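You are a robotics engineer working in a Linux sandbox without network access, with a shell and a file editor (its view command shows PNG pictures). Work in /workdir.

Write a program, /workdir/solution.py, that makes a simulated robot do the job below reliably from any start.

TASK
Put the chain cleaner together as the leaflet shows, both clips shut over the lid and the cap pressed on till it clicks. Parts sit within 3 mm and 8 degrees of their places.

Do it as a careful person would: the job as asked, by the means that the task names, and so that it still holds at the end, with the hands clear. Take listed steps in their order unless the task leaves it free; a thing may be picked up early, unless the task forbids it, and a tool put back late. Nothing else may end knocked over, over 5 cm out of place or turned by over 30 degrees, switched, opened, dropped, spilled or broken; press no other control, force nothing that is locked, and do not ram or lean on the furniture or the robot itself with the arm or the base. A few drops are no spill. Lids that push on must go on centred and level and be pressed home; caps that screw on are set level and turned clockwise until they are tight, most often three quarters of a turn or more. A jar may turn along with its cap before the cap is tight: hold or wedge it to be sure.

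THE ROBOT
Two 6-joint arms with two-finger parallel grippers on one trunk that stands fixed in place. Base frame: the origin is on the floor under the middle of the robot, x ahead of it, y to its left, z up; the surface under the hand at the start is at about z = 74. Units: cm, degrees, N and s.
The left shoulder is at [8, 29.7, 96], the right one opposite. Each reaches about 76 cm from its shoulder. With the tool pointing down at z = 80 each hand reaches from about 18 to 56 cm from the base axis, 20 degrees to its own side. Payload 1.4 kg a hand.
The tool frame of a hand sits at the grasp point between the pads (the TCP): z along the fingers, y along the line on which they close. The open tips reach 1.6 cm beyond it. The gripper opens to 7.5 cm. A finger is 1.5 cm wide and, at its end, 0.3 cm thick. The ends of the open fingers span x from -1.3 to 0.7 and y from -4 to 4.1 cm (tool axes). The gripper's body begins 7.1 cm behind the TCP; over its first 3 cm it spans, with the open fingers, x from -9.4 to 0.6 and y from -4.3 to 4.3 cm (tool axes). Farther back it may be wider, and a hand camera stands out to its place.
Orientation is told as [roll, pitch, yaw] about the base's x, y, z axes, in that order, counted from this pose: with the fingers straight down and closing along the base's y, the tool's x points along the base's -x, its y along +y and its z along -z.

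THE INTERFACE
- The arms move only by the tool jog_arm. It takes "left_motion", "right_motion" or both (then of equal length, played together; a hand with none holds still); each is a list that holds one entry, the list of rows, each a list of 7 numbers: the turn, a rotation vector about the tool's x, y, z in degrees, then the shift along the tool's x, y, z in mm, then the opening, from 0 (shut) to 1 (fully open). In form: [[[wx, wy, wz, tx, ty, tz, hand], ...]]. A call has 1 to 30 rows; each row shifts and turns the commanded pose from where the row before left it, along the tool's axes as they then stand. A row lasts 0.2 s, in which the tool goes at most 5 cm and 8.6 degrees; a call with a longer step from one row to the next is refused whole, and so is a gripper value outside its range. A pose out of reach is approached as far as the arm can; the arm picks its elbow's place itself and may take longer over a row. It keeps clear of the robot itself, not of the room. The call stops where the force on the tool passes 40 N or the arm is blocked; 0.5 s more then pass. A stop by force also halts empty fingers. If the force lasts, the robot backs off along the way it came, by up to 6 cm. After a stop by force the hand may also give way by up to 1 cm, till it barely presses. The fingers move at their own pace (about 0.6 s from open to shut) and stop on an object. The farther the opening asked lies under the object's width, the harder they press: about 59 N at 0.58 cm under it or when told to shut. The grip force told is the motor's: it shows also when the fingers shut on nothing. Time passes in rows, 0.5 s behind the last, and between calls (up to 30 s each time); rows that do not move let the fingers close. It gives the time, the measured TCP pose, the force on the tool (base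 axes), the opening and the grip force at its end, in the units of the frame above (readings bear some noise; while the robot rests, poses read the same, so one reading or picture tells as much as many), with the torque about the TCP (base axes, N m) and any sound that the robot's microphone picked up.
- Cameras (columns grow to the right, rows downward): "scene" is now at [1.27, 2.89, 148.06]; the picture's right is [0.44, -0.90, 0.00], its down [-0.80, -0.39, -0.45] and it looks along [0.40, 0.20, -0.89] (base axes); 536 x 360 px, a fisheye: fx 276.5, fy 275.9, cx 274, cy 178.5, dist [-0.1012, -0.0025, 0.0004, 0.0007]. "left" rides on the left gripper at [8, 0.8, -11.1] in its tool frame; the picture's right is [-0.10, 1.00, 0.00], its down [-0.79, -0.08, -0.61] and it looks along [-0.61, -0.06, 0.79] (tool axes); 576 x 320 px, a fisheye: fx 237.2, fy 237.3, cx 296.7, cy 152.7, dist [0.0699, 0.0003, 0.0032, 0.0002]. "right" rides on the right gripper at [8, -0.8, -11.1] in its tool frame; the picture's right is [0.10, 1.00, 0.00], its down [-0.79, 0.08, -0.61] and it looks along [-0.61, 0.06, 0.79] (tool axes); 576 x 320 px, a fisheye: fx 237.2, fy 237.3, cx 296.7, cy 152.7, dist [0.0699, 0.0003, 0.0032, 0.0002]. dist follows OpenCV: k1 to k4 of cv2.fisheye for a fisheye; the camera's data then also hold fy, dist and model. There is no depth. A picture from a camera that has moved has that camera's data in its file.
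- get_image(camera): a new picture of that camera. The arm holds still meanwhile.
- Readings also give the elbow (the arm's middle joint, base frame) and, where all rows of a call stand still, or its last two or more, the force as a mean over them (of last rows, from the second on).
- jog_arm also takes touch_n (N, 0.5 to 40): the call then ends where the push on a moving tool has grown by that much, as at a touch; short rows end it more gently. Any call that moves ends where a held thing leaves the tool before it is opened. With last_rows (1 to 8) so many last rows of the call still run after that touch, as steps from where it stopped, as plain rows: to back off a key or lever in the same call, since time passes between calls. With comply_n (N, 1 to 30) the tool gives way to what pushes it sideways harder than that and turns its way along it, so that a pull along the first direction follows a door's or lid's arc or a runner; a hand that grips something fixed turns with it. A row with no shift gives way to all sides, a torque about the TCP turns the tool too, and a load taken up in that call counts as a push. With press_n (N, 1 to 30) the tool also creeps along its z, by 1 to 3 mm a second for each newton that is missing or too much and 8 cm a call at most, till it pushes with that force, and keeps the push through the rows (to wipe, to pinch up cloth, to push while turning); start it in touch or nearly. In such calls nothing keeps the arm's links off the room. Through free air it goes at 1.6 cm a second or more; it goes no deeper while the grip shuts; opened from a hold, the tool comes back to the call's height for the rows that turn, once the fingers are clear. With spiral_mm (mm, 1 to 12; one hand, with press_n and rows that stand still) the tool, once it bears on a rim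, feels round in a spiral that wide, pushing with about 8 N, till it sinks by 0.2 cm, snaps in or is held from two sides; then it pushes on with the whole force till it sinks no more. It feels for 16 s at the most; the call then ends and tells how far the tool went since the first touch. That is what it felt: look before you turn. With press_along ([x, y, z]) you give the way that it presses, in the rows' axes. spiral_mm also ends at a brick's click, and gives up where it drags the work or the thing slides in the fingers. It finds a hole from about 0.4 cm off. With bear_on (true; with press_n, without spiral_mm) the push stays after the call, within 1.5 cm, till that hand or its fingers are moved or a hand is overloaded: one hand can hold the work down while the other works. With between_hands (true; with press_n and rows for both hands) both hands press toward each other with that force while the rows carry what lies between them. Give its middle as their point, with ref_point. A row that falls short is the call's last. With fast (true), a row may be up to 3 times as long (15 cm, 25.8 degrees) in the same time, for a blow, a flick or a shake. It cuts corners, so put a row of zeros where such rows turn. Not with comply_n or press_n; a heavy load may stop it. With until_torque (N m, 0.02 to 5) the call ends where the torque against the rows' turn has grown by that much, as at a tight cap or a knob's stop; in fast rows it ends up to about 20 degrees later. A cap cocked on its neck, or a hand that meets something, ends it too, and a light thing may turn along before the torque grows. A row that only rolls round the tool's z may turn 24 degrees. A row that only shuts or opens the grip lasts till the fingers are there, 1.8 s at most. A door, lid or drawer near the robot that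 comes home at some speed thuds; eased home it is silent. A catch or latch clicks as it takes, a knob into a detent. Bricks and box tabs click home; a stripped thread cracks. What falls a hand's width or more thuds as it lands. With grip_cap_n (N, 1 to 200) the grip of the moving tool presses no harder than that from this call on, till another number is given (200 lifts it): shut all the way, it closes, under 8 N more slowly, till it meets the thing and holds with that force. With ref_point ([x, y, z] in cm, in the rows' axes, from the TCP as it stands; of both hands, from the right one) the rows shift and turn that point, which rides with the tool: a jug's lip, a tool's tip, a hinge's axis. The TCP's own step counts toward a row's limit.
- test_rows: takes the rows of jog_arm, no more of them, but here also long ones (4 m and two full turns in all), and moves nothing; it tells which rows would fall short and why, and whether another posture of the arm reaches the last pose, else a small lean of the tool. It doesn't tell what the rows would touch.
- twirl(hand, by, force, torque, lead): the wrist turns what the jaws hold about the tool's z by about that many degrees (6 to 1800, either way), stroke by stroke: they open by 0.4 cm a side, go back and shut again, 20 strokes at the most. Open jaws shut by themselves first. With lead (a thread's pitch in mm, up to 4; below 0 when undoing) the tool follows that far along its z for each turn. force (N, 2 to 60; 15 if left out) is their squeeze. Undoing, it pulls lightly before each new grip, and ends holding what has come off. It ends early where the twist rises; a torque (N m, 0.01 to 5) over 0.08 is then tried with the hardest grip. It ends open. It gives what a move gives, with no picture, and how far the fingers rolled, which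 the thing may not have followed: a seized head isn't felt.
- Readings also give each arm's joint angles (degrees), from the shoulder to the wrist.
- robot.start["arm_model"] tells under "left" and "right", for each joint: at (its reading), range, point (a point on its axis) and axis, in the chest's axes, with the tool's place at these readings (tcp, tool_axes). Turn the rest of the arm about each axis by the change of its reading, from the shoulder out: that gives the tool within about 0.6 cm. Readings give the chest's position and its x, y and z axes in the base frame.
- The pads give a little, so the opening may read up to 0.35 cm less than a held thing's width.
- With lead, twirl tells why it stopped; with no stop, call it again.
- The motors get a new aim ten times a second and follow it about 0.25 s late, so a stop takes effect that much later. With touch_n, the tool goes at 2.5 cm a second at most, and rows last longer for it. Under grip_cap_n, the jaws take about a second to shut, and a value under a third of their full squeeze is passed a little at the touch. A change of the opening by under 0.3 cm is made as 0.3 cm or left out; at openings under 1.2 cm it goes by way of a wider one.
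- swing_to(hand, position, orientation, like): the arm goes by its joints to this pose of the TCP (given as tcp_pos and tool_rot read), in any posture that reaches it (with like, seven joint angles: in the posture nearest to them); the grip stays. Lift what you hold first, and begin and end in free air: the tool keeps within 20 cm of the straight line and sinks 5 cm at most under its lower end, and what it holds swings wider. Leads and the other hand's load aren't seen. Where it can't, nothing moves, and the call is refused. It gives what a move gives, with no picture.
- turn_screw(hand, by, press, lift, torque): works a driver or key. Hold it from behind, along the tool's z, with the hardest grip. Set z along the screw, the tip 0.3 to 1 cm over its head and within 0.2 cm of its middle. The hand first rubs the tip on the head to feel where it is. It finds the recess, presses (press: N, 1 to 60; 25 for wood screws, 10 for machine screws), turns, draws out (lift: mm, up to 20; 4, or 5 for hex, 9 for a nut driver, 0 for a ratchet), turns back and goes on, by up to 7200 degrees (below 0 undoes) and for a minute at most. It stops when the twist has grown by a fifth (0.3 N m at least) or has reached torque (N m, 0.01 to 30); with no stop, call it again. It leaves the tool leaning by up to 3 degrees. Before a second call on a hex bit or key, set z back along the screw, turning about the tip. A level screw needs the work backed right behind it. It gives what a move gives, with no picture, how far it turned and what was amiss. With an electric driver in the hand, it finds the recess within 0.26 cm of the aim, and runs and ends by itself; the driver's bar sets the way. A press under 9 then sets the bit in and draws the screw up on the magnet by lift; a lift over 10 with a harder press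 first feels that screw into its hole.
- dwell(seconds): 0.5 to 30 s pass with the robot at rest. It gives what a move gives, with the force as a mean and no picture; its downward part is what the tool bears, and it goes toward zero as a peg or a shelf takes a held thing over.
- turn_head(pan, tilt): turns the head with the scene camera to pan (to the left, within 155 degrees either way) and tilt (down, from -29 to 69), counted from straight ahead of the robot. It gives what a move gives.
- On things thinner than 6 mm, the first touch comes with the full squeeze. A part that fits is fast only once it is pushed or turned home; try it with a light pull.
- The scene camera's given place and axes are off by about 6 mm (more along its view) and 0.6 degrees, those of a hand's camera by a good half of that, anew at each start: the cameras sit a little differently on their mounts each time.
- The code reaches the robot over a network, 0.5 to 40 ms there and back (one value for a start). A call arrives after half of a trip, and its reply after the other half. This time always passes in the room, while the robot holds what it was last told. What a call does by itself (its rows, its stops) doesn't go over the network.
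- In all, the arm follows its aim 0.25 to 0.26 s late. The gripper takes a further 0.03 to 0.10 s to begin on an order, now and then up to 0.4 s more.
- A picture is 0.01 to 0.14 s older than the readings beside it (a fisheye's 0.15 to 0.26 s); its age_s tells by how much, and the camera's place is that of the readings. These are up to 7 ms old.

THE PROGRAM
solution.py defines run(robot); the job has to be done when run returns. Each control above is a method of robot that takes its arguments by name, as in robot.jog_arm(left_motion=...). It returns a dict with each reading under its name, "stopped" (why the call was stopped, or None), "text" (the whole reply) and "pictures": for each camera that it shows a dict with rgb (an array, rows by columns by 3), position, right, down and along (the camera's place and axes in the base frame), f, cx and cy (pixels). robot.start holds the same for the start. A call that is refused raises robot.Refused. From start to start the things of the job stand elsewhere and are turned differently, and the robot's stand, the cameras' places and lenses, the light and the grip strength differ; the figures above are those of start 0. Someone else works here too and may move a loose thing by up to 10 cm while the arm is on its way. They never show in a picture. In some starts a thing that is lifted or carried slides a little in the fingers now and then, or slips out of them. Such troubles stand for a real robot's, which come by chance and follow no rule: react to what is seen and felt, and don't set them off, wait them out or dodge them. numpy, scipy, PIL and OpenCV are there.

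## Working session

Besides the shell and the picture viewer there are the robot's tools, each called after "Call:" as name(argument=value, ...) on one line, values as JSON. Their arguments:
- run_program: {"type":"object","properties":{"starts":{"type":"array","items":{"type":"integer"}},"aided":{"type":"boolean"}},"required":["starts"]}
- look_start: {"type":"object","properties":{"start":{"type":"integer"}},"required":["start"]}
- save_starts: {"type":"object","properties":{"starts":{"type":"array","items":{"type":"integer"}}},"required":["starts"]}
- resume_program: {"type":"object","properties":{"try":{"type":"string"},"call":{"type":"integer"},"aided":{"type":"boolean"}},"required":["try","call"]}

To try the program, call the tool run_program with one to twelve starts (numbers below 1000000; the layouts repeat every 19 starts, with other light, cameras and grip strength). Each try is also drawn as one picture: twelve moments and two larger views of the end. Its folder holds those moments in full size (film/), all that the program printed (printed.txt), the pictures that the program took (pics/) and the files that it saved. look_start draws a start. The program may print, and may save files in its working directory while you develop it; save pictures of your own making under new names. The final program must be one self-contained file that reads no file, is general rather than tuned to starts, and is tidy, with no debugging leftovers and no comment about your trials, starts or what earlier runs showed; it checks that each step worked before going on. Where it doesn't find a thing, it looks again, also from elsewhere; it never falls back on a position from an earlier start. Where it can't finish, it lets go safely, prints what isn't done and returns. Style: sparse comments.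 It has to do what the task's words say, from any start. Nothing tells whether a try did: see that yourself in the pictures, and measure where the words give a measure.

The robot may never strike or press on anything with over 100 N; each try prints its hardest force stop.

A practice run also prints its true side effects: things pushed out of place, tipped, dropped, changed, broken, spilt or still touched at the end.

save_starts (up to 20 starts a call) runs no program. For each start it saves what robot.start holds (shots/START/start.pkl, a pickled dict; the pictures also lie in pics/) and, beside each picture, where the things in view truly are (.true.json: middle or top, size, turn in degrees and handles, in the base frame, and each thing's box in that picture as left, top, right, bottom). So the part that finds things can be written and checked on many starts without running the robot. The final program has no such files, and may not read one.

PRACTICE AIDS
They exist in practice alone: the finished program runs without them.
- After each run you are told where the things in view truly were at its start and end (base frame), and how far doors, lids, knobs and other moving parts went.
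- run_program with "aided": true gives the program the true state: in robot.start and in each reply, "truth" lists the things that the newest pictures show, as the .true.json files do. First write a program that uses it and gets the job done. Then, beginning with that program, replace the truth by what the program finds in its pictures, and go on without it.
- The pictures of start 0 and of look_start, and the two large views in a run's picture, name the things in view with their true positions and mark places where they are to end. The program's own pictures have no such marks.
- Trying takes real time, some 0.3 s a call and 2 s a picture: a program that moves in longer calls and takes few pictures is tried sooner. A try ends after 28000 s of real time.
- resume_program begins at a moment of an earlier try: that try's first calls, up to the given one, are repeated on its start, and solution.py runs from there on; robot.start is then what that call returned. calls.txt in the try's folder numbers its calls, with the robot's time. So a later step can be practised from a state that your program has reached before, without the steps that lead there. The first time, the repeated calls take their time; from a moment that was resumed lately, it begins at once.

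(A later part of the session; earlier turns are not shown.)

```bash
cd /workdir && cat src/k_hands.py
```

```text
# ---------------------------------------------------------------- handling things

SQUEEZE = {"sponge": 12, "cap": 18, "handle": 55, "magnet": 45}
NUDGED = spread(0.25, 0.25, 0.005, 0.05, 0.05, 2)
GRIPPED = spread(0.08, 0.015, 0.08, 0.6, 1.5, 0.6)
SLID = spread(0.12, 0, 0.12, 0, 2.5, 0)
SWUNG = spread(0.08, 0, 0.08, 0, 6, 0)
SUBSETS = [[j for j in range(6) if n >> j & 1] for n in range(1, 64)]


class Hands:
    def __init__(self, robot):
        self.rig = Rig(robot)
        self.world, self.things = self.rig.world, self.rig.world.things
        self.finder = Finder(self.world)
        self.planner = Planner(self.rig, self.finder)
        self.picture, self.facing = None, 0.0

    def held(self, hand):
        return next((name for name, thing in self.things.items() if thing.parent == hand), None)

    def unsettle(self, name, scale=1.0):
        """Allows for a thing having moved, in the ways that it can."""
        thing = self.things[name]
        if thing.parent in HANDS:
            self.world.loosen(name, scale * (SWUNG if name == "handle" else SLID), thing.pads)
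        elif thing.parent is None:
            self.world.loosen(name, scale * NUDGED, pose(thing.T[:3, :3].T))
        else:
            self.world.loosen(name, scale * spread(0.1, 0.1, 0.12, 2, 2, 2))

    def unsettle_arm(self, hand):
        self.world.fade(("play", hand), np.ones(6), 2 * PLAY)

    def reshape(self, picture, names):
        """The sponge is as narrow as the grip makes it."""
        sponge = self.things["sponge"]
        sponge.shape(MODELS["sponge"])
        if sponge.parent in HANDS:
            across = "y" if abs(sponge.T[1, 1]) > 0.7 else "x"
            sponge.shape(sponge_model(**{across: min(1.76, self.rig.arms[sponge.parent].width / 2 + 0.02)}))
        if "paddle" in names:
            self.world.turn_blades(picture)

    def swing_of(self, picture, name):
        """The pose, swung about the pads, in which a held thing fits the picture best."""
        world, thing = self.world, self.things[name]
        hand, camera, others = world.pose(thing.parent), world.camera(picture)[0], [b for b in world.bodies() if b[0] != name]
        return max((thing.T @ thing.pads @ turn(y=a) @ inv(thing.pads) for a in range(-56, 57, 7)),
                   key=lambda T: world.match(picture, camera, [(None, thing.solids[0][0], hand @ T, None)], others, 3)[0])

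    def retries(self, picture, name):
        """Under which shares of its edges a thing is sought anew, and from which poses."""
        thing = self.things[name]
        if thing.parent == picture.camera:
            yield 0.45 if name == "magnet" else 0.9, lambda: thing.T
            yield 0.35, lambda: thing.gripped
            if name in ("sponge", "handle"):
                yield 0.68, lambda: self.swing_of(picture, name)
        elif not (name == "magnet" and thing.parent in HANDS):  # from the side, its glints pass for edges
            yield 0.55, lambda: thing.T

    def see(self, hand, *names):
        """Takes a picture and updates the things from it. Tells for each whether it was there (None: out of view)."""
        world, names = self.world, [name for name in names if self.things[name].T is not None]
        self.picture = picture = self.rig.look(hand)
        self.reshape(picture, names)
        x, P, share = world.fit(picture, [hand] + names)
        for name in names:
            thing = self.things[name]
            own = thing.parent == hand
            for limit, guess in self.retries(picture, name):
                if share[name] is not None and share[name] < limit and (own or world.bare_share(picture, name) > 0.25):
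                    before = world.P.copy(), thing.T
                    thing.T = guess()
                    self.unsettle(name, 3)
                    if not own:
                        self.unsettle_arm(hand)
                    again = world.fit(picture, [hand] + names)
                    if (again[2][name] or 0) > max(share[name] + 0.1, 0.48):
                        say("      MOVED", name, round(share[name], 2), limit)  #D
                        x, P, share = again
                    else:
                        world.P, thing.T = before
        there = {name: None if share[name] is None else bool(share[name] > 0.28) for name in names}
        if False in there.values():
            x, P, _ = world.fit(picture, [hand] + [name for name in names if there[name]])
        world.accept(x, P)
        report(self, hand, share)  #D
        self.things["paddle"].shape(MODELS["paddle"])
        if there.get("tub") and self.things["tub"].parent is None:
            self.check_facing(picture)
        return there

    def check_facing(self, picture):
        self.facing = min(1.0, self.facing + self.world.facing(picture))
        if self.facing < -0.4:
            self.facing = 0.4
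            self.world.hand_over("tub", None, turn(z=180))
            raise Moved("the tub stands the other way round")

    def in_view(self, name):
        T = inv(self.world.camera(self.picture)[0]) @ self.world.pose(name)
        return self.picture.shows(self.picture.project(apply(T, self.things[name].cloud())), 8).all()

    def travel(self, hand, goal, opening=None):
        """Goes to joint angles or a pose by a clear way; an idle other arm makes room."""
        q = goal if goal.ndim == 1 else self.rig.solve(hand, goal, -7)
        if q is None:
            raise Failed(f"the {hand} hand cannot reach there")
        idle = self.held(other(hand)) is None and np.abs(self.rig.joints(other(hand)) - PARK).max() > 5
        path, apart, hindrance = self.planner.route(hand, q, opening, 0.1 if idle else 1)
        if apart < APART and idle:
            self.park(other(hand))
            path, _, hindrance = self.planner.route(hand, q, opening, 1)
        if hindrance == "arm":
            raise Failed("the other arm is in the way")
        self.rig.follow(hand, path, opening)

    def park(self, hand):
        if np.abs(self.rig.joints(hand) - PARK).max() > 5:
            self.rig.follow(hand, self.planner.route(hand, PARK, None, 1)[0])

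    def separate(self):
        """Draws the arms apart where they have come too near each other."""
        rig, planner = self.rig, self.planner
        for hand in sorted(HANDS, key=lambda h: -self.world.pose(h)[2, 3]):
            partner, ways = planner.claim(other(hand)), []
            if planner.apart(planner.claim(hand), partner) > APART:
                return
            for x, y in np.mgrid[-4:5:4, -4:5:4].reshape(2, -1).T:
                q = rig.solve(hand, shift(x, y, 3) @ self.world.pose(hand))
                if q is not None and rig.hindrance(hand, rig.joint_path(hand, [q]), rig.arms[hand].width) is None:
                    room = planner.room(*planner.balls(hand, q, rig.arms[hand].width), planner.obstacles(hand))
                    ways.append((planner.apart(planner.claim(hand, q), partner) + 3 * min(0, room), q))
            if ways and (self.world.pose(hand)[2, 3] > TABLE + 9 or self.held(hand) is None):
                rig.follow(hand, rig.joint_path(hand, [max(ways, key=lambda w: w[0])[1]]))

    def lift(self, hand, height):
        """Raises the hand, drawing it in where it is at the end of its reach."""
        T = self.world.pose(hand)
        inward = unit(self.rig.arms[hand].kin.foot - T[:2, 3])
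        goals = [shift(*inward * d, height) @ T for d in (0, 0.5, 1.5, 3, -2)]
        self.rig.line(hand, [next((G for G in goals if self.rig.solve(hand, G) is not None), goals[0])])

    def miss(self, hand, local, goal, tolerance, arc):
        """Error of a frame on the tool from its goal and what each joint does to it, both in tolerances.
        With arc, it is the error that would remain after the shoulder alone has set the height."""
        T, axes = self.world.pose(hand) @ local, np.kron(np.eye(2), goal[:3, :3].T)
        error = axes @ np.r_[goal[:3, 3] - T[:3, 3], rotvec(goal[:3, :3] @ T[:3, :3].T)]
        J = axes @ self.rig.arms[hand].kin.jacobian(self.rig.joints(hand), apply(inv(self.world.base(hand)[0]), T[:3, 3]))
        M = np.eye(6)
        M[:2, 2] = -arc * J[:2, 1] / J[2, 1]
        return M @ error / tolerance, M @ J / tolerance[:, None]

    def steer(self, hand, local, goal, tolerance, arc=False, tries=8):
        """Joints stop with some scatter, so few are moved at a time, again and again till the error is small."""
        for n in range(tries):
            error, J = self.miss(hand, local, goal, tolerance, arc)
            self.steered = n  #D
            if np.abs(error).max() < 1:
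                break
            best = (-np.inf, None)
            for joints in SUBSETS:
                A, step = J[:, joints], np.zeros(6)
                step[joints] = np.linalg.solve(A.T @ A + 0.05 * np.eye(len(joints)), A.T @ error)
                rest, scatter = np.abs(error - J @ step), np.sqrt((A * A).sum(1) * 0.16 ** 2 + 0.02)
                chance = np.log(special.ndtr((1 - rest) / scatter) - special.ndtr((-1 - rest) / scatter) + 1e-12).sum()
                best = max(best, (chance - 0.1 * rest @ rest, step), key=lambda t: t[0])
            self.rig.follow(hand, [self.rig.joints(hand) + best[1] / max(1, np.abs(best[1]).max() / 2.5)], least=0.02)
        return np.abs(self.miss(hand, local, goal, tolerance, arc)[0])

    def confirm(self, hand, name, anew=False):
        """Makes sure that a loose thing still lies where it was."""
        before = self.world.pose(name)
        near = [n for n, t in self.things.items() if n != name and t.T is not None and t.parent is None
                and np.linalg.norm(t.T[:2, 3] - before[:2, 3]) < (24 if n == "tub" else 12)]
        for n in near + [name]:
            self.unsettle(n, 0.1)
        for n, there in self.see(hand, name, *near).items():
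            if there is False and (n == name or self.in_view(n)) and not self.finder.identify(self.picture, n):
                self.lose(n)
        if anew:
            self.finder.identify(self.picture, name)
        moved = inv(before) @ self.world.pose(name)
        if np.linalg.norm(moved[:3, 3]) > 2 or moved[2, 2] < 0.9 or PERIOD.get(self.things[name].kind, 1) and moved[0, 0] < 0.94:
            raise Moved(f"the {name} has moved")

    def lose(self, name):
        thing = self.things[name]
        say("    LOST", name)  #D
        if thing.T is not None:
            thing.last, thing.sought = self.world.pose(name)[:3, 3], 0
        thing.T = thing.parent = None
        thing.rests[1:] = FALLEN.get(thing.kind, [])

    def take(self, name, pick):
        hand, rig, world, thing = pick.hand, self.rig, self.world, self.things[name]

        def goal(up=0.0):
            return shift(z=up) @ world.pose(name) @ pick.symmetry @ pick.grip

        self.park(other(hand))
        self.travel(hand, goal(4), pick.opening)
        self.confirm(hand, name, anew=name == "handle" and thing.parent is None)
        rig.line(hand, [goal(1.8)])
        self.confirm(hand, name)
        self.steer(hand, np.eye(4), goal(1.8), spread(0.25, 0.2, 0.4, 2.5, 3, 3), tries=3)
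        rig.line(hand, [goal()])
        self.confirm(hand, name)
        self.steer(hand, shift(z=1.1), goal() @ shift(z=1.1), spread(0.13, 0.12, 0.11, 1.2, 2, 2), tries=6)
        rig.grip(hand, 0, SQUEEZE.get(thing.kind, 22))
        width = rig.arms[hand].width
        say("    took", name, "width", width, rig.reply[hand + "_grasp_force"])  #D
        skew = wrap(yaw_of(pick.grip) - 90, 180)
        if name == "sponge" and 3 < abs(skew) < 70 and 0.8 < width < 1.8:  # it has turned its narrow way between the pads
            pick = Pick(0, hand, pick.symmetry @ turn(z=skew), turn(z=-skew) @ pick.grip, 2.0)
        if not -(2.2 if name == "sponge" else 0.55) < width - pick.width < 0.35:
            rig.grip(hand, pick.opening)
            self.unsettle(name, 2)
            raise Failed(f"the {name} is not in the fingers")
        world.hand_over(name, hand, pick.symmetry)
        thing.pads, thing.width = pick.grip @ shift(z=1.1), pick.width
        pads = thing.T @ thing.pads
        squared = pose(rot(np.cross(pads[:3, 1], (0, 1, 0))) @ pads[:3, :3], pads[:3, 3] * (1, 0, 1))
        thing.gripped = squared @ inv(thing.pads)
        world.put(name, hand, thing.gripped, np.zeros(6))
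        world.loosen(name, GRIPPED, thing.pads)
        self.see(hand, name)
        self.lift(hand, 3)
        self.check_grip(hand, name)

    def let_go(self, hand, name, gap):
        """Opens the fingers till they are clear of a thing by the gap."""
        opening = min(OPEN, self.things[name].width + 2 * gap)
        for _ in range(5):
            with suppress(Stopped):
                self.rig.grip(hand, opening)
                if self.rig.arms[hand].width > opening - 0.25:
                    return
                say("    WEDGED", self.rig.arms[hand].width)  #D
                self.rig.grip(hand, self.rig.arms[hand].width - 0.35)
                self.lift(hand, 0.3)

    def check_grip(self, hand, name, *others):
        self.unsettle(name, 0.07)
        there = self.see(hand, name, *others)
        if self.rig.arms[hand].width < 0.6:
            raise Failed(f"the {name} has slipped")
        return there

    def put_down(self, hand, name, goal):
        rig, world, thing = self.rig, self.world, self.things[name]
        self.park(other(hand))
        self.travel(hand, shift(z=3) @ goal @ inv(thing.T))
        self.check_grip(hand, name)
        rig.line(hand, [shift(z=0.7) @ goal @ inv(thing.T)])
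        self.steer(hand, thing.T, shift(z=0.5) @ goal, spread(0.4, 0.4, 0.3, 1.5, 1.5, 3), tries=4)
        rig.line(hand, [shift(z=TABLE - 0.12 - apply(world.pose(name), thing.cloud())[:, 2].min()) @ world.pose(hand)], free=False)
        T = world.pose(name)
        say("    set down", round(apply(T, thing.cloud())[:, 2].min() - TABLE, 2), round(tilt_of(T), 1))  #D
        if apply(T, thing.cloud())[:, 2].min() > TABLE + 0.7:
            self.finder.block(apply(T, thing.cloud()))
            raise Failed(f"something lies under the {name}")
        self.let_go(hand, name, 0.75)
        world.put(name, None, thing.on_table(*T[:2, 3], yaw_of(T)), 2 * NUDGED)
        self.lift(hand, 4)
        self.confirm(hand, name)
```

```bash
cd /workdir && cat src/h_rig.py src/j_plan.py
```

```text
# ---------------------------------------------------------------- moving and looking

PARK = np.array([-45, -5, 100, 85, 90, 0.0])
OPEN = 7.5
# How far each joint trails its command, moving down (row 0) and up (row 1) in angle.
LAG = np.array([[-0.45, -1.9, -1.0, -1.3, -1.0, -0.8], [0.45, 1.4, 0.9, 1.0, 1.0, 0.8]])
STIFFNESS = np.array([80, 80, 80, 10, 10, 10.0])  # N m / rad


class Stopped(Failed):
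    """A move ended early."""


class Arm:
    def __init__(self, start, hand):
        self.kin = Kinematics(start, hand)
        self.q = self.kin.read(start, hand)
        self.aim, self.width, self.opening = self.q.copy(), start[hand + "_gripper_width"], OPEN
        self.lag, self.adrift = LAG.copy(), False


def between(A, B, step=1.0, angle=4.0):
    r, d = rotvec(A[:3, :3].T @ B[:3, :3]), B[:3, 3] - A[:3, 3]
    n = int(max(np.linalg.norm(d) / step, np.degrees(np.linalg.norm(r)) / angle)) + 1
    return [pose(A[:3, :3] @ rot(r * t), A[:3, 3] + d * t) for t in np.arange(1, n + 1) / n]


def rows_through(poses, opening):
    steps = [inv(a) @ b for a, b in zip(poses, poses[1:])]
    return [[*map(float, np.r_[np.degrees(rotvec(s[:3, :3])), 10 * s[:3, 3]]), opening / OPEN] for s in steps]


class Rig:
    def __init__(self, robot):
        self.robot = robot
        self.arms = {hand: Arm(robot.start, hand) for hand in HANDS}
        self.world = World(self.arms)
        self.reply, self.still, self.heard = robot.start, True, ""
        for camera, data in robot.start["pictures"].items():
            self.world.picture(camera, data)

    def note(self, reply):
        self.reply = reply
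        self.heard += " ".join(line for line in reply["text"].split("\n") if line.startswith("heard"))
        for hand, arm in self.arms.items():
            q = arm.kin.read(reply, hand)
            self.world.arm_moved(hand, np.maximum(np.abs(q - arm.q) - 0.06, 0), 0)
            arm.q, arm.width = q, reply[hand + "_gripper_width"]

    def reset_command(self, hand):
        """After a stop the arm's command is unknown. A swing to where it stands makes it known again."""
        arm, q = self.arms[hand], self.arms[hand].q
        position, orientation, like = (list(self.reply[hand + key]) for key in ("_tcp_pos", "_tool_rot", "_joint angles"))
        try:
            self.note(self.robot.swing_to(hand=hand, position=position, orientation=orientation, like=like))
            arm.aim, arm.adrift = q, False
        except self.robot.Refused:
            arm.adrift = True

    def send(self, hand, aims, opening=None, pause=0, **options):
        """Plays joint commands as rows of tool steps."""
        arm = self.arms[hand]
        if arm.adrift:
            self.reset_command(hand)
        arm.opening = arm.opening if opening is None else float(np.clip(opening, 0, OPEN))
        aims = np.clip([arm.aim] + list(aims), arm.kin.low + 0.7, arm.kin.high - 0.7)
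        poses = [arm.kin.forward(arm.aim)]
        for aim in aims[1:]:
            poses += between(poses[-1], arm.kin.forward(aim), 4.5, 8)
        rows = rows_through(poses + poses[-1:] * pause, arm.opening)
        self.world.arm_moved(hand, 0, np.abs(np.diff(aims, axis=0)).sum(0))
        before, arm.aim, self.still = arm.aim, aims[-1], pause >= 2
        for i in range(0, len(rows), 30):
            try:
                self.note(self.robot.jog_arm(**{hand + "_motion": [rows[i:i + 30]]}, **options))
            except self.robot.Refused as reason:
                arm.aim, arm.adrift = (before, arm.adrift) if i == 0 else (arm.q.copy(), True)
                raise Stopped(f"a move of the {hand} arm was refused: {reason}")
            if self.reply["stopped"] or "out of reach" in self.reply["text"]:
                arm.aim, arm.adrift, self.still = arm.q.copy(), True, False
                raise Stopped(f"the {hand} arm stopped: {self.reply['stopped'] or 'out of reach'}")

    def joints(self, hand):
        """True joint angles as far as they are known."""
        arm = self.arms[hand]
        return arm.q + self.world.joint_error(hand, arm.q, arm.aim - arm.q)

    def solve(self, hand, T, margin=0.0):
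        """True joint angles for a true pose, or None where the readings could not get there."""
        kin = self.arms[hand].kin
        q = kin.inverse(inv(self.world.base(hand)[0]) @ T, -12)
        if q is None:
            return None
        read = q - self.world.joint_error(hand, q, np.zeros(6))
        free = (read > kin.low + 1.5 + margin) & (read < kin.high - 1.5 - margin)
        return q if free.all() and 23 + 2 * margin < read[2] < 168 - margin and read[0] < 80 - margin else None

    def hindrance(self, hand, path, opening):
        """Asks what would stop the arm along a path: nothing, the other arm or something else."""
        arm = self.arms[hand]
        path = [path[i] for i in np.unique(np.linspace(0, len(path) - 1, 29).round().astype(int))]
        aims = [arm.aim] + [q - self.world.joint_error(hand, q, np.zeros(6)) + (0.5, 0, 1.5, 0, 0, 0) for q in path]
        try:
            reply = self.robot.test_rows(**{hand + "_motion": [rows_through([arm.kin.forward(q) for q in aims], opening)]})
        except self.robot.Refused:
            return "refused"
        return None if "fall short" not in reply["text"] else "arm" if "the other arm" in reply["text"] else "body"

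    def follow(self, hand, path, opening=None, free=True, least=0.1, **options):
        """Leads the true joints along a path. Each command runs ahead by the joint's friction, and
        comes back at the end, so that the joint does not creep on."""
        arm = self.arms[hand]
        at, aim, aims = self.joints(hand), arm.aim.copy(), []
        way, moved = np.zeros(6, int), np.zeros(6, bool)

        def command(q, lag):
            return q - self.world.joint_error(hand, q, lag) + lag

        for q in path:
            go = np.abs(q - at) > least
            way, at, moved = np.where(go, q > at, way), np.where(go, q, at), moved | go
            aim = np.where(go, command(at, arm.lag[way, np.arange(6)]), aim)
            aims.append(aim)
        self.send(hand, aims + [aim] * 3 + [np.where(moved, command(at, arm.lag.mean(0)), aim)], opening, 1, **options)
        self.still = True
        if free:
            arm.lag[way, np.arange(6)] += 0.25 * moved * np.clip(at - self.joints(hand), -0.6, 0.6)
            arm.lag = np.clip(arm.lag, LAG - 0.9, LAG + 0.9)

    def bear_down(self, hand, force, local):
        """Pushes straight down with a point on the tool, by commanding the joints past where they are."""
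        arm = self.arms[hand]
        point = apply(arm.kin.forward(arm.q), np.array(local))
        give = np.degrees(arm.kin.jacobian(arm.q, point)[2] * -force * 1.8 / np.pi / STIFFNESS)
        aim = arm.q + give + arm.lag.mean(0) + np.clip(give, -1, 1) * (arm.lag[1] - arm.lag[0]) / 2
        self.send(hand, np.linspace(arm.aim, aim, 5)[1:], pause=4)

    def straight(self, hand, poses, step):
        """Joint angles along straight lines through the poses."""
        poses, goals = poses[:1], poses[1:]
        for goal in goals:
            poses += between(poses[-1], goal, step, 4 * step)
        path = [self.solve(hand, T, -1) for T in poses[1:]]
        if path[-1] is None:
            raise Failed(f"the {hand} hand cannot reach there")
        return [q for q in path if q is not None]

    def line(self, hand, goals, step=0.8, **options):
        self.follow(hand, self.straight(hand, [self.world.pose(hand)] + goals, step), **options)

    def tool_at(self, hand, q):
        return self.world.base(hand)[0] @ self.arms[hand].kin.forward(q)

    def joint_path(self, hand, goals, ease=0.5):
        """Joint angles, a row apart, from goal to goal."""
        kin, path = self.arms[hand].kin, [self.joints(hand)]
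        for goal in goals:
            start = path[-1]
            n = int(1.3 * max(len(between(kin.forward(start), kin.forward(goal), 3.0, 7)), np.abs(goal - start).max() / 7)) + 1
            t = np.arange(1, n + 1) / n
            path += list(start + np.outer(t - ease * np.sin(2 * np.pi * t) / (2 * np.pi), goal - start))
        return path[1:]

    def grip(self, hand, opening, force=None):
        options = {} if force is None else {"grip_cap_n": force}
        self.send(hand, [], opening, pause=4 if force is None else 8, **options)

    def turn_head(self, pan, tilt):
        self.note(self.robot.turn_head(pan=pan, tilt=tilt))
        self.still = False

    def look(self, camera):
        if not self.still:
            self.note(self.robot.dwell(seconds=0.5))
            self.still = True
        return self.world.picture(camera, self.robot.get_image(camera=camera)["pictures"][camera])


# ---------------------------------------------------------------- planning

AROUND = range(0, 360, 15)
# Ways to grip: point in the thing, how far the tips go past it, width, turns of the tool, cost.
# The first one, with its first turn, is the grip for fitting the part.
WHEEL_GRIPS = [((0, 0, 1.25), 0.4, 1.8, (0,), 0), ((0, 0, 0.1), 0.6, 3.3, (90, 270), 1)]
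GRIPS = {
    "tub": [((-2.7, 0, 4.2), 0.6, 4.4, (0, 180), 0), ((3.6, 0, 4.3), 0.6, 4.4, (0, 180), 1.5)],
    "magnet": [((0, 0, 1.75), 0.45, 1.6, (270,), 0)],
    "sponge": [((0, 0, 4.85), 0.45, 3.6, (0,), 0), ((0, 0, 4.2), 0.6, 2.0, (90,), 0.3),
               ((0, 0, 4.9), 0.65, 4.0, range(10, 175, 5), 2)],
    "brush": WHEEL_GRIPS,
    "paddle": WHEEL_GRIPS,
    "handle": [((0, 0.3, 1.1), 0.7, 2.1, (270, 90), 0)],
    "lid": [((-1.5, 0, 2.25), 0.5, 4.4, (0,), 0), ((0, 0, 3.4), 0.4, 1.3, AROUND[:12], 1.5)],
    "cap": [((0, 0, 0.75), 0.45, 2.1, (0,), 0)],
}
FITTING_TILTS = {"magnet": (-8, 0), "handle": (-3, 5), "sponge": (0, 15), "lid": (0, 12), "cap": (0, 15)}
TILTS = (0, 15, 30, 40, 46, 50, 56, 60, 64, -15)
RAISING_TILTS = (-38, -44, -50)
END_OVER_END = {"sponge": shift(z=5.37) @ turn(x=180)}
APART = 3.0
WRISTS = np.array([(8.7, y, z) for y in (-17.3, 17.3) for z in (16, 24)])  # over the tub, while the hand leans for a clip
LENS = (8.4, 0, -12)
BALLS = np.array([[*LENS, 2.4], [3.5, 0, -12, 2.2], [-4.4, 0, -9.5, 5.2], [-4.4, 0, -15, 4.2]])
FINGER_BALLS = np.array([[0, 0.2, 0.9, 0.9], [-0.9, 0.4, -1, 1.6], [-1.2, 1.1, -4.3, 2.2], [-4, 0.9, -3.8, 2.0], [-8, 1.2, -5.2, 2.1]])


def grasp(point, depth, yaw, tilt):
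    return shift(*point) @ turn(z=yaw) @ turn(y=-tilt) @ pose(DOWN) @ shift(z=depth - 1.6)


def symmetries(kind, lying):
    turns = [turn(z=a) for a in {0: AROUND, 180: (0, 180), 360: (0,)}[PERIOD.get(kind, 180)]]
    if kind in REST:
        return [S @ turn(y=-a) for S in turns for a in TILTS]
    return turns + [END_OVER_END[kind] @ S for S in turns if lying]


def other(hand):
    return HANDS[hand == "left"]


def home(q):
    return np.r_[min(q[0], 50), PARK[1:5], q[5]]


class Pick:
    def __init__(self, cost, hand, symmetry, grip, width):
        self.cost, self.hand, self.symmetry, self.grip, self.width = cost, hand, symmetry, grip, width
        self.opening = min(OPEN, width + 1.7)


class Planner:
    def __init__(self, rig, finder):
        self.rig, self.world, self.finder = rig, rig.world, finder
        self.random = np.random.default_rng(0)
        self.stubborn = Counter()  # how often no way was found to move a thing
        self.fingers = [MODELS[name][0].cloud for name in ("finger+", "finger-")]

    def obstacles(self, *without):
        return [b for b in self.world.bodies() if b[0] not in HANDS + without and self.world.root(b[0]) not in without]

    @staticmethod
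    def distance(p, obstacles):
        d = np.full(len(p), 9.0)
        for _, solid, T, _ in obstacles:
            near = np.linalg.norm(p - apply(T, solid.centre), axis=1) < solid.radius + 7
            if near.any():
                d[near] = np.minimum(d[near], solid.distance(apply(inv(T), p[near])))
        return d

    def balls(self, hand, q, width):
        """The arm and hand as spheres: centres and radii."""
        _, joints, T = self.rig.arms[hand].kin.chain(q)
        own = np.concatenate([BALLS] + [(FINGER_BALLS + (0, width / 2, 0, 0)) * (1, s, 1, 1) for s in (-1, 1)])
        links = np.concatenate([np.linspace(a, b, 6)[1:] for a, b in zip(joints[1:5], joints[2:])])
        return apply(self.world.base(hand)[0], np.r_[apply(T, own[:, :3]), links]), np.r_[own[:, 3], np.full(len(links), 4.2)]

    def claim(self, hand, q=None, width=None):
        """The spheres where the robot reckons them, with the room that it keeps around its links."""
        arm = self.rig.arms[hand]
        read = arm.q if q is None else q - self.world.joint_error(hand, q, np.zeros(6))
        centres, radii = self.balls(hand, read, arm.width if width is None else width)
        return apply(inv(self.world.base(hand)[0]), centres), radii + (np.arange(len(radii)) >= 14)

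    @staticmethod
    def apart(a, b):
        return (np.linalg.norm(a[0][:, None] - b[0], axis=2) - a[1][:, None] - b[1]).min()

    def near_body(self, hand, q):
        centres, radii = self.balls(hand, q, OPEN)
        return q[2] > 142 or q[0] > 70 or (centres[:14, 0] - radii[:14]).min() < 17

    def strain(self, hand, T, margin=2.0):
        """Joint angles for a pose and a cost that grows toward the joints' limits, or None."""
        q = self.rig.solve(hand, T, margin)
        if q is None:
            return None
        kin = self.rig.arms[hand].kin
        room = np.r_[np.minimum(q - kin.low, kin.high - q), q[2] - 25, 150 - q[2], 75 - q[0]].clip(0)
        return q, np.exp(-room / 8).sum() + (abs(q[4] - 90) / 70) ** 2 + (q[5] / 170) ** 2

    def hand_cost(self, hand, T, opening, obstacles, near_body=np.inf, margin=0.3):
        """Cost of bringing the hand down to a pose; infinite where it would not fit."""
        found = self.strain(hand, T)
        if found is None or self.rig.solve(hand, shift(z=4) @ T) is None:
            return np.inf
        tips = np.concatenate([apply(T @ shift(y=s * opening / 2), cloud) for s, cloud in zip((1, -1), self.fingers)])
        centres, radii = (np.delete(v, np.s_[4:14], 0) for v in self.balls(hand, found[0], opening))
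        fine = min(self.distance(tips + (0, 0, up), obstacles).min() for up in (0, 2))
        coarse = (np.minimum(self.distance(centres, obstacles), centres[:, 2] - TABLE) - radii).min()
        clutter = min(self.finder.clearance(tips).min(), (self.finder.clearance(centres) - radii).min())
        if fine < margin or coarse < 0.2 or tips[:, 2].min() < TABLE + 0.1 or clutter < -3:
            return np.inf
        return (found[1] + (tilt_of(T) / 45) ** 2 + 1.5 * max(0, 1.2 - fine) + max(0, 1.5 - coarse)
                + 1.2 * max(0, 1.5 - clutter) + (near_body if self.near_body(hand, found[0]) else 0))

    def permitted(self, hand, T, opening):
        ends = [self.rig.solve(hand, shift(z=up) @ T, -2) for up in (4, -0.3)]
        if ends[0] is None or ends[1] is None:
            return False
        path = self.rig.joint_path(hand, [home(ends[0])] + ends)
        return not any(self.near_body(hand, q) for q in ends) or self.rig.hindrance(hand, path, opening) in (None, "arm")

    def picks(self, name, hand, fitting, count=1, at=None):
        """Ways to take a thing, best first."""
        thing = self.world.things[name]
        at, obstacles, out = self.world.pose(name) if at is None else at, self.obstacles(name), []
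        rolls, lying = thing.kind in REST, thing.kind in END_OVER_END and at[2, 2] < 0.5
        for i, (point, depth, width, yaws, cost) in enumerate(GRIPS[thing.kind][:1 if fitting else None]):
            tilts = FITTING_TILTS.get(thing.kind, (0,)) if fitting or (rolls and i == 0) else RAISING_TILTS if lying else TILTS
            for symmetry in [np.eye(4)] if rolls and i else symmetries(thing.kind, lying):
                for yaw in yaws[:1 if fitting else None]:
                    for k, tilt in enumerate(tilts):
                        T = at @ symmetry @ grasp(point, depth, yaw, tilt)
                        if thing.parent is None and abs(T[2, 1]) > 0.2:
                            continue
                        low = apply(T, np.array([[0.55, 0, 1.6], [-0.55, 0, 1.6]]))[:, 2].min()
                        T = shift(z=max(0, TABLE + 0.28 - low)) @ T
                        pick = Pick(cost + 0.4 * k * fitting, hand, symmetry, inv(at @ symmetry) @ T, width)
                        pick.cost += self.hand_cost(hand, T, pick.opening, obstacles, np.inf if fitting else 1.5, 0.0 if thing.parent else 0.3)
                        out.append(pick)
        out = sorted((p for p in out if p.cost < np.inf), key=lambda p: p.cost)[:40]
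        return list(islice((p for p in out if self.permitted(hand, at @ p.symmetry @ p.grip, p.opening)), count))

    def work_zone(self, tub):
        """Points on the table that the tub, its handle and the fingers around them need."""
        zone = np.r_[np.mgrid[-8:9:2, -5:6:2].reshape(2, -1).T, np.mgrid[-6:-1:2, -12:-5:2].reshape(2, -1).T, [[6, -7], [8, -7]]]
        return apply(tub, np.c_[zone, np.full(len(zone), 0.8)])

    def near(self, points, gap, but):
        """The loose things within a gap of some points, the nearest first."""
        gaps = {name: self.distance(points, [b for b in self.obstacles() if self.world.root(b[0]) == name]).min()
                for name, thing in self.world.things.items() if name != but and thing.T is not None and thing.parent is None}
        return [name for name in sorted(gaps, key=gaps.get) if gaps[name] < gap]

    def in_the_way(self, tub):
        return self.near(self.work_zone(tub), 1.6, "tub")

    def work_cost(self, tub):
        """How awkward it is to fit the parts with the tub in this pose."""
        offset = tub[:2, 3] - self.rig.arms["left"].kin.foot
        radius, azimuth = np.linalg.norm(offset), np.degrees(np.arctan2(offset[1], offset[0]))
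        room = self.finder.clearance(np.r_[self.work_zone(tub), apply(tub, box(9, 11, -2, 2, 6.5, 6.5))]).min()
        wrist_room = self.finder.clearance(apply(tub, WRISTS)).min()
        return (((radius - 31) / 6) ** 2 + ((azimuth + 24) / 16) ** 2 + (wrap(yaw_of(tub) - azimuth) / 12) ** 2
                + 4 * max(0, 2 - room) + 0.8 * max(0, 5.5 - wrist_room) + 3 * max(0, 35.5 - tub[0, 3]))

    def site_cost(self, tub):
        return self.work_cost(tub) + sum(1.5 + 3 * self.stubborn[name] for name in self.in_the_way(tub))

    def work_pose(self):
        foot = self.rig.arms["left"].kin.foot
        poses = [shift(*foot, TABLE) @ turn(z=a) @ shift(x=r) for a in range(-44, 5, 4) for r in np.arange(27, 40, 1.5)]
        return min(sorted(poses, key=self.work_cost)[:60], key=self.site_cost)

    def spots(self, name, site):
        """Free places on the table near the left arm, best first: cost and pose.
        They lie off the site for the work, and for the tub on the way to it."""
        thing, obstacles, out = self.world.things[name], self.obstacles(name), []
        zone, cloud = self.work_zone(site), self.world.cloud(name)[::3]
        foot = self.rig.arms["left"].kin.foot
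        for x, y in np.mgrid[24:66:2.5, -19:54:2.5].reshape(2, -1).T:
            radius = np.linalg.norm((x, y) - foot)
            for yaw in range(0, min(PERIOD.get(thing.kind, 180), 360) or 1, 30) if 24 < radius < 56 else ():
                T = thing.on_table(x, y, yaw)
                p = apply(T, cloud)
                room, cost = self.finder.clearance(p * (1, 1, 0)).min() - 1, ((radius - 36) / 11) ** 2
                if name == "tub":
                    cost += 4.5 + abs(wrap(yaw - yaw_of(site))) / 60 + np.linalg.norm((x, y) - site[:2, 3]) / 15
                else:
                    room = min(room, np.linalg.norm(p[:, None, :2] - zone[:, :2], axis=2).min() - 0.5)
                if room > 1.5:
                    room = min(room, self.distance(p, obstacles).min())
                if room > 1.5:
                    out.append((cost + 0.5 * max(0, 4.5 - room), T))
        return sorted(out, key=lambda t: t[0])

    def transfer(self, name, goals, then_fit):
        """The best way to carry a thing to one of the goals: a pick, and the pose in which it is put down."""
        thing, obstacles = self.world.things[name], self.obstacles(name)
        picks = sorted((p for hand in HANDS for p in self.picks(name, hand, False, 8)), key=lambda p: p.cost)
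        turns = np.arange(0, 360, PERIOD.get(thing.kind, 180) or 30)
        best = (np.inf, None, None)
        for cost, goal in goals:
            if not picks or cost + picks[0].cost > best[0]:
                break
            ways = []
            for pick in picks:
                for T in (goal @ turn(z=a) @ (pick.symmetry if thing.kind in REST else np.eye(4)) for a in turns):
                    found = self.strain(pick.hand, T @ pick.grip)
                    if found is not None:
                        ways.append((pick.cost + found[1], pick, T))
            for _, pick, T in sorted(ways, key=lambda w: w[0])[:3]:
                total = cost + pick.cost + 0.7 * self.hand_cost(pick.hand, T @ pick.grip, pick.opening, obstacles)
                if total < best[0] and then_fit:
                    total += min([p.cost for p in self.picks(name, "left", True, at=goal)] + [8])
                if total < best[0]:
                    best = total, pick, T
        return best

    def set_down(self, name, goals):
        """The best of the goals for a thing as it is held. If it has swung too far, it is laid down askew."""
        thing, obstacles = self.world.things[name], self.obstacles(name)
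        turns = np.arange(0, 360, PERIOD.get(thing.kind, 180) or 30)
        for grip in (thing.T, thing.gripped):
            ways, askew = [], inv(grip) @ thing.T
            rise = shift(z=-apply(thing.rests[0] @ askew, thing.cloud())[:, 2].min())
            for cost, goal in goals:
                for T in (rise @ goal @ turn(z=a) @ askew for a in turns):
                    found = self.strain(thing.parent, T @ inv(thing.T))
                    ways += [] if found is None else [(cost + found[1], cost, T)]
            ways = [(cost + self.hand_cost(thing.parent, T @ inv(thing.T), thing.width + 1.5, obstacles), T)
                    for _, cost, T in sorted(ways, key=lambda w: w[0])[:60]]
            cost, T = min(ways, key=lambda w: w[0], default=(np.inf, None))
            if cost < np.inf:
                return T
        raise Failed(f"there is no place for the {name}")

    def room(self, centres, radii, obstacles):
        free = np.minimum(self.distance(centres, obstacles), self.finder.clearance(centres))
        return (np.minimum(free, centres[:, 2] - TABLE) - radii).min()

    def view(self, hand, points, wish, opening=OPEN, keep_clear=(), blockers=(), aside=0):
        """Joint angles from which the hand's camera sees some points well. wish gives the cost of a direction."""
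        mount, obstacles, now = self.world.mounts[hand], self.obstacles(), self.rig.joints(hand)
        target, picture = points.mean(0), self.world.latest[hand]
        low, high = np.array([(19, -360, 17, -100, 12, -aside), (36, 720, 88, 100, 22, aside)])

        def judge(choice):
            distance, azimuth, elevation, roll, above, beside = choice
            sight = turn(z=azimuth) @ turn(y=elevation - 90) @ turn(z=roll) @ pose(DOWN)
            eye = shift(*target) @ sight @ shift(z=-distance)
            tool = eye @ turn(x=beside) @ turn(y=above) @ shift(*-mount[:3, 3])
            found = self.strain(hand, tool, 4)
            if found is None:
                return np.inf, None, choice
            (q, cost), eye = found, eye[:3, 3]
            claim = self.claim(hand, q, opening)
            fault = max(0, 3.3 - self.room(*self.balls(hand, q, opening), obstacles)) + 3 * self.near_body(hand, q)
            fault += max([0] + [APART + 0.6 - self.apart(claim, b) for b in keep_clear])
            fault += sum(3 * (solid.hit(apply(inv(T), eye), (target - eye)[None] @ T[:3, :3])[0] < 1) for _, solid, T, _ in blockers)
            cost += distance / 6 + wish(sight[:3, 2]) + np.abs(q - now).sum() / 400 + (beside / 60) ** 2
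            cost += 0.3 * max(0, 1 - self.finder.clearance(np.linspace(eye, target + (0, 0, 4), 6)).min())
            cost += 4 * np.mean(~picture.shows(picture.project(apply(inv(tool @ mount), points)), 10))
            return cost + 4 * fault, q if fault < 0.6 else None, choice

        found = [judge(self.random.uniform(low, high)) for _ in range(500)]
        for size in (1, 1, 0.6, 0.6, 0.3, 0.3) if keep_clear else (0.6,):
            found = sorted(found, key=lambda t: t[0])[:10]
            found += [judge(np.clip(self.random.normal(choice, size * np.array([3, 20, 8, 20, 3, 12])), low, high))
                      for _, _, choice in found for _ in range(12)]
        say("      view", min(found, key=lambda t: t[0])) if keep_clear else 0  #D
        return min([t[:2] for t in found if t[1] is not None] + [(np.inf, None)], key=lambda t: t[0])

    def burden(self, hand, q, width):
        """The spheres of an arm together with the points of what it holds."""
        centres, radii = self.balls(hand, q, width)
        for name, thing in self.world.things.items():
            if thing.parent == hand:
                cloud = apply(self.rig.tool_at(hand, q) @ thing.T, self.world.cloud(name)[::4])
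                centres, radii = np.r_[centres, cloud], np.r_[radii, np.zeros(len(cloud))]
        return centres, radii

    def margins(self, hand, path, ends):
        """The way gone at each point of a path, and the room that is wanted there."""
        points = [self.rig.tool_at(hand, q)[:3, 3] for q in path]
        gone = np.r_[0, np.cumsum(np.linalg.norm(np.diff(points, axis=0), axis=1))]
        return gone, np.minimum(3.0, np.minimum(ends[0] + 0.3 * gone, ends[1] + 0.3 * (gone[-1] - gone)) - 0.4)

    def low_ways(self, hand, goal, width, ends):
        """Paths that rise only where something stands, so that a load has not far to fall. The lowest comes first."""
        rig, start, obstacles, out = self.rig, self.rig.joints(hand), self.obstacles(hand), []
        first, middle, last = (rig.tool_at(hand, q) for q in (start, (start + goal) / 2, goal))
        across = unit(np.cross(last[:3, 3] - first[:3, 3], (0, 0, 1)))
        for via in (rig.solve(hand, shift(*d * across) @ middle) for d in (0, -5, 5, -10, 10)):
            if via is not None:
                path = [start] + rig.joint_path(hand, [via, goal], 0)
                gone, needed = self.margins(hand, path, ends)
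                rises = [next((h for h in range(20) if self.room(centres + (0, 0, h), radii, obstacles) > least + 0.3), 20)
                         for (centres, radii), least in zip((self.burden(hand, q, width) for q in path), needed)]
                rises = (rises - 0.8 * np.abs(gone[:, None] - gone)).max(1)
                path = [rig.solve(hand, shift(z=h) @ rig.tool_at(hand, q)) for q, h in zip(path, rises)]
                if all(q is not None for q in path):
                    out.append(rig.joint_path(hand, path[:1]) + path[1:-1] + list(np.linspace(path[-1], goal, int(rises[-1] / 2) + 2)))
        return sorted(out, key=lambda path: sum(rig.tool_at(hand, q)[2, 3] - TABLE - 4 for q in path))

    def high_ways(self, hand, goal):
        rig, start = self.rig, self.rig.joints(hand)

        def raised(q, height):
            T = rig.tool_at(hand, q)
            up = rig.solve(hand, shift(z=max(0, TABLE + height - T[2, 3])) @ T)
            return [] if up is None or T[2, 3] > TABLE + height - 1 else [up]

        both = [home(start), home(goal)]
        return [rig.joint_path(hand, raised(start, height) + vias + raised(goal, height) + [goal])
                for height, vias in ((0, []), (12, []), (15, []), (18, []), (14, both[:1]), (14, both[1:]), (14, both), (0, both))]

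    def route(self, hand, goal, opening, shun):
        """A joint path to the goal that keeps clear of the table's things, its distance from the other arm,
        and what would still hinder it."""
        rig, obstacles, partner = self.rig, self.obstacles(hand), self.claim(other(hand))
        width = rig.arms[hand].width if opening is None else opening
        laden = any(thing.parent == hand for thing in self.world.things.values())

        def room(q):
            spheres = self.burden(hand, q, width)
            return self.room(*spheres, obstacles), min(self.apart(b, partner) for b in (spheres, self.claim(hand, q, width)))

        ends, best = (room(rig.joints(hand))[0], room(goal)[0]), (-np.inf,)
        for path in (self.low_ways(hand, goal, width, ends) if laden else []) + self.high_ways(hand, goal):
            free, apart = np.array([room(q) for q in path]).T
            worth, apart, hindrance = min(0, (free - self.margins(hand, path, ends)[1]).min() + 0.5 * laden), apart.min(), None
            if worth > best[0] and (apart < 8 or any(self.near_body(hand, q) for q in path)):
                hindrance = rig.hindrance(hand, path, width)
                worth, apart = worth - 50 * (hindrance not in (None, "arm")), min(apart, -8) if hindrance == "arm" else apart
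            worth += shun * min(0, apart - APART)
            if worth > best[0]:
                best = worth, path, apart, hindrance
            if worth == 0:
                break
        say("      route", hand, round(best[0], 1), len(best[1]), round(best[2], 1)) if best[0] < 0 else 0  #D
        return best[1:]
```

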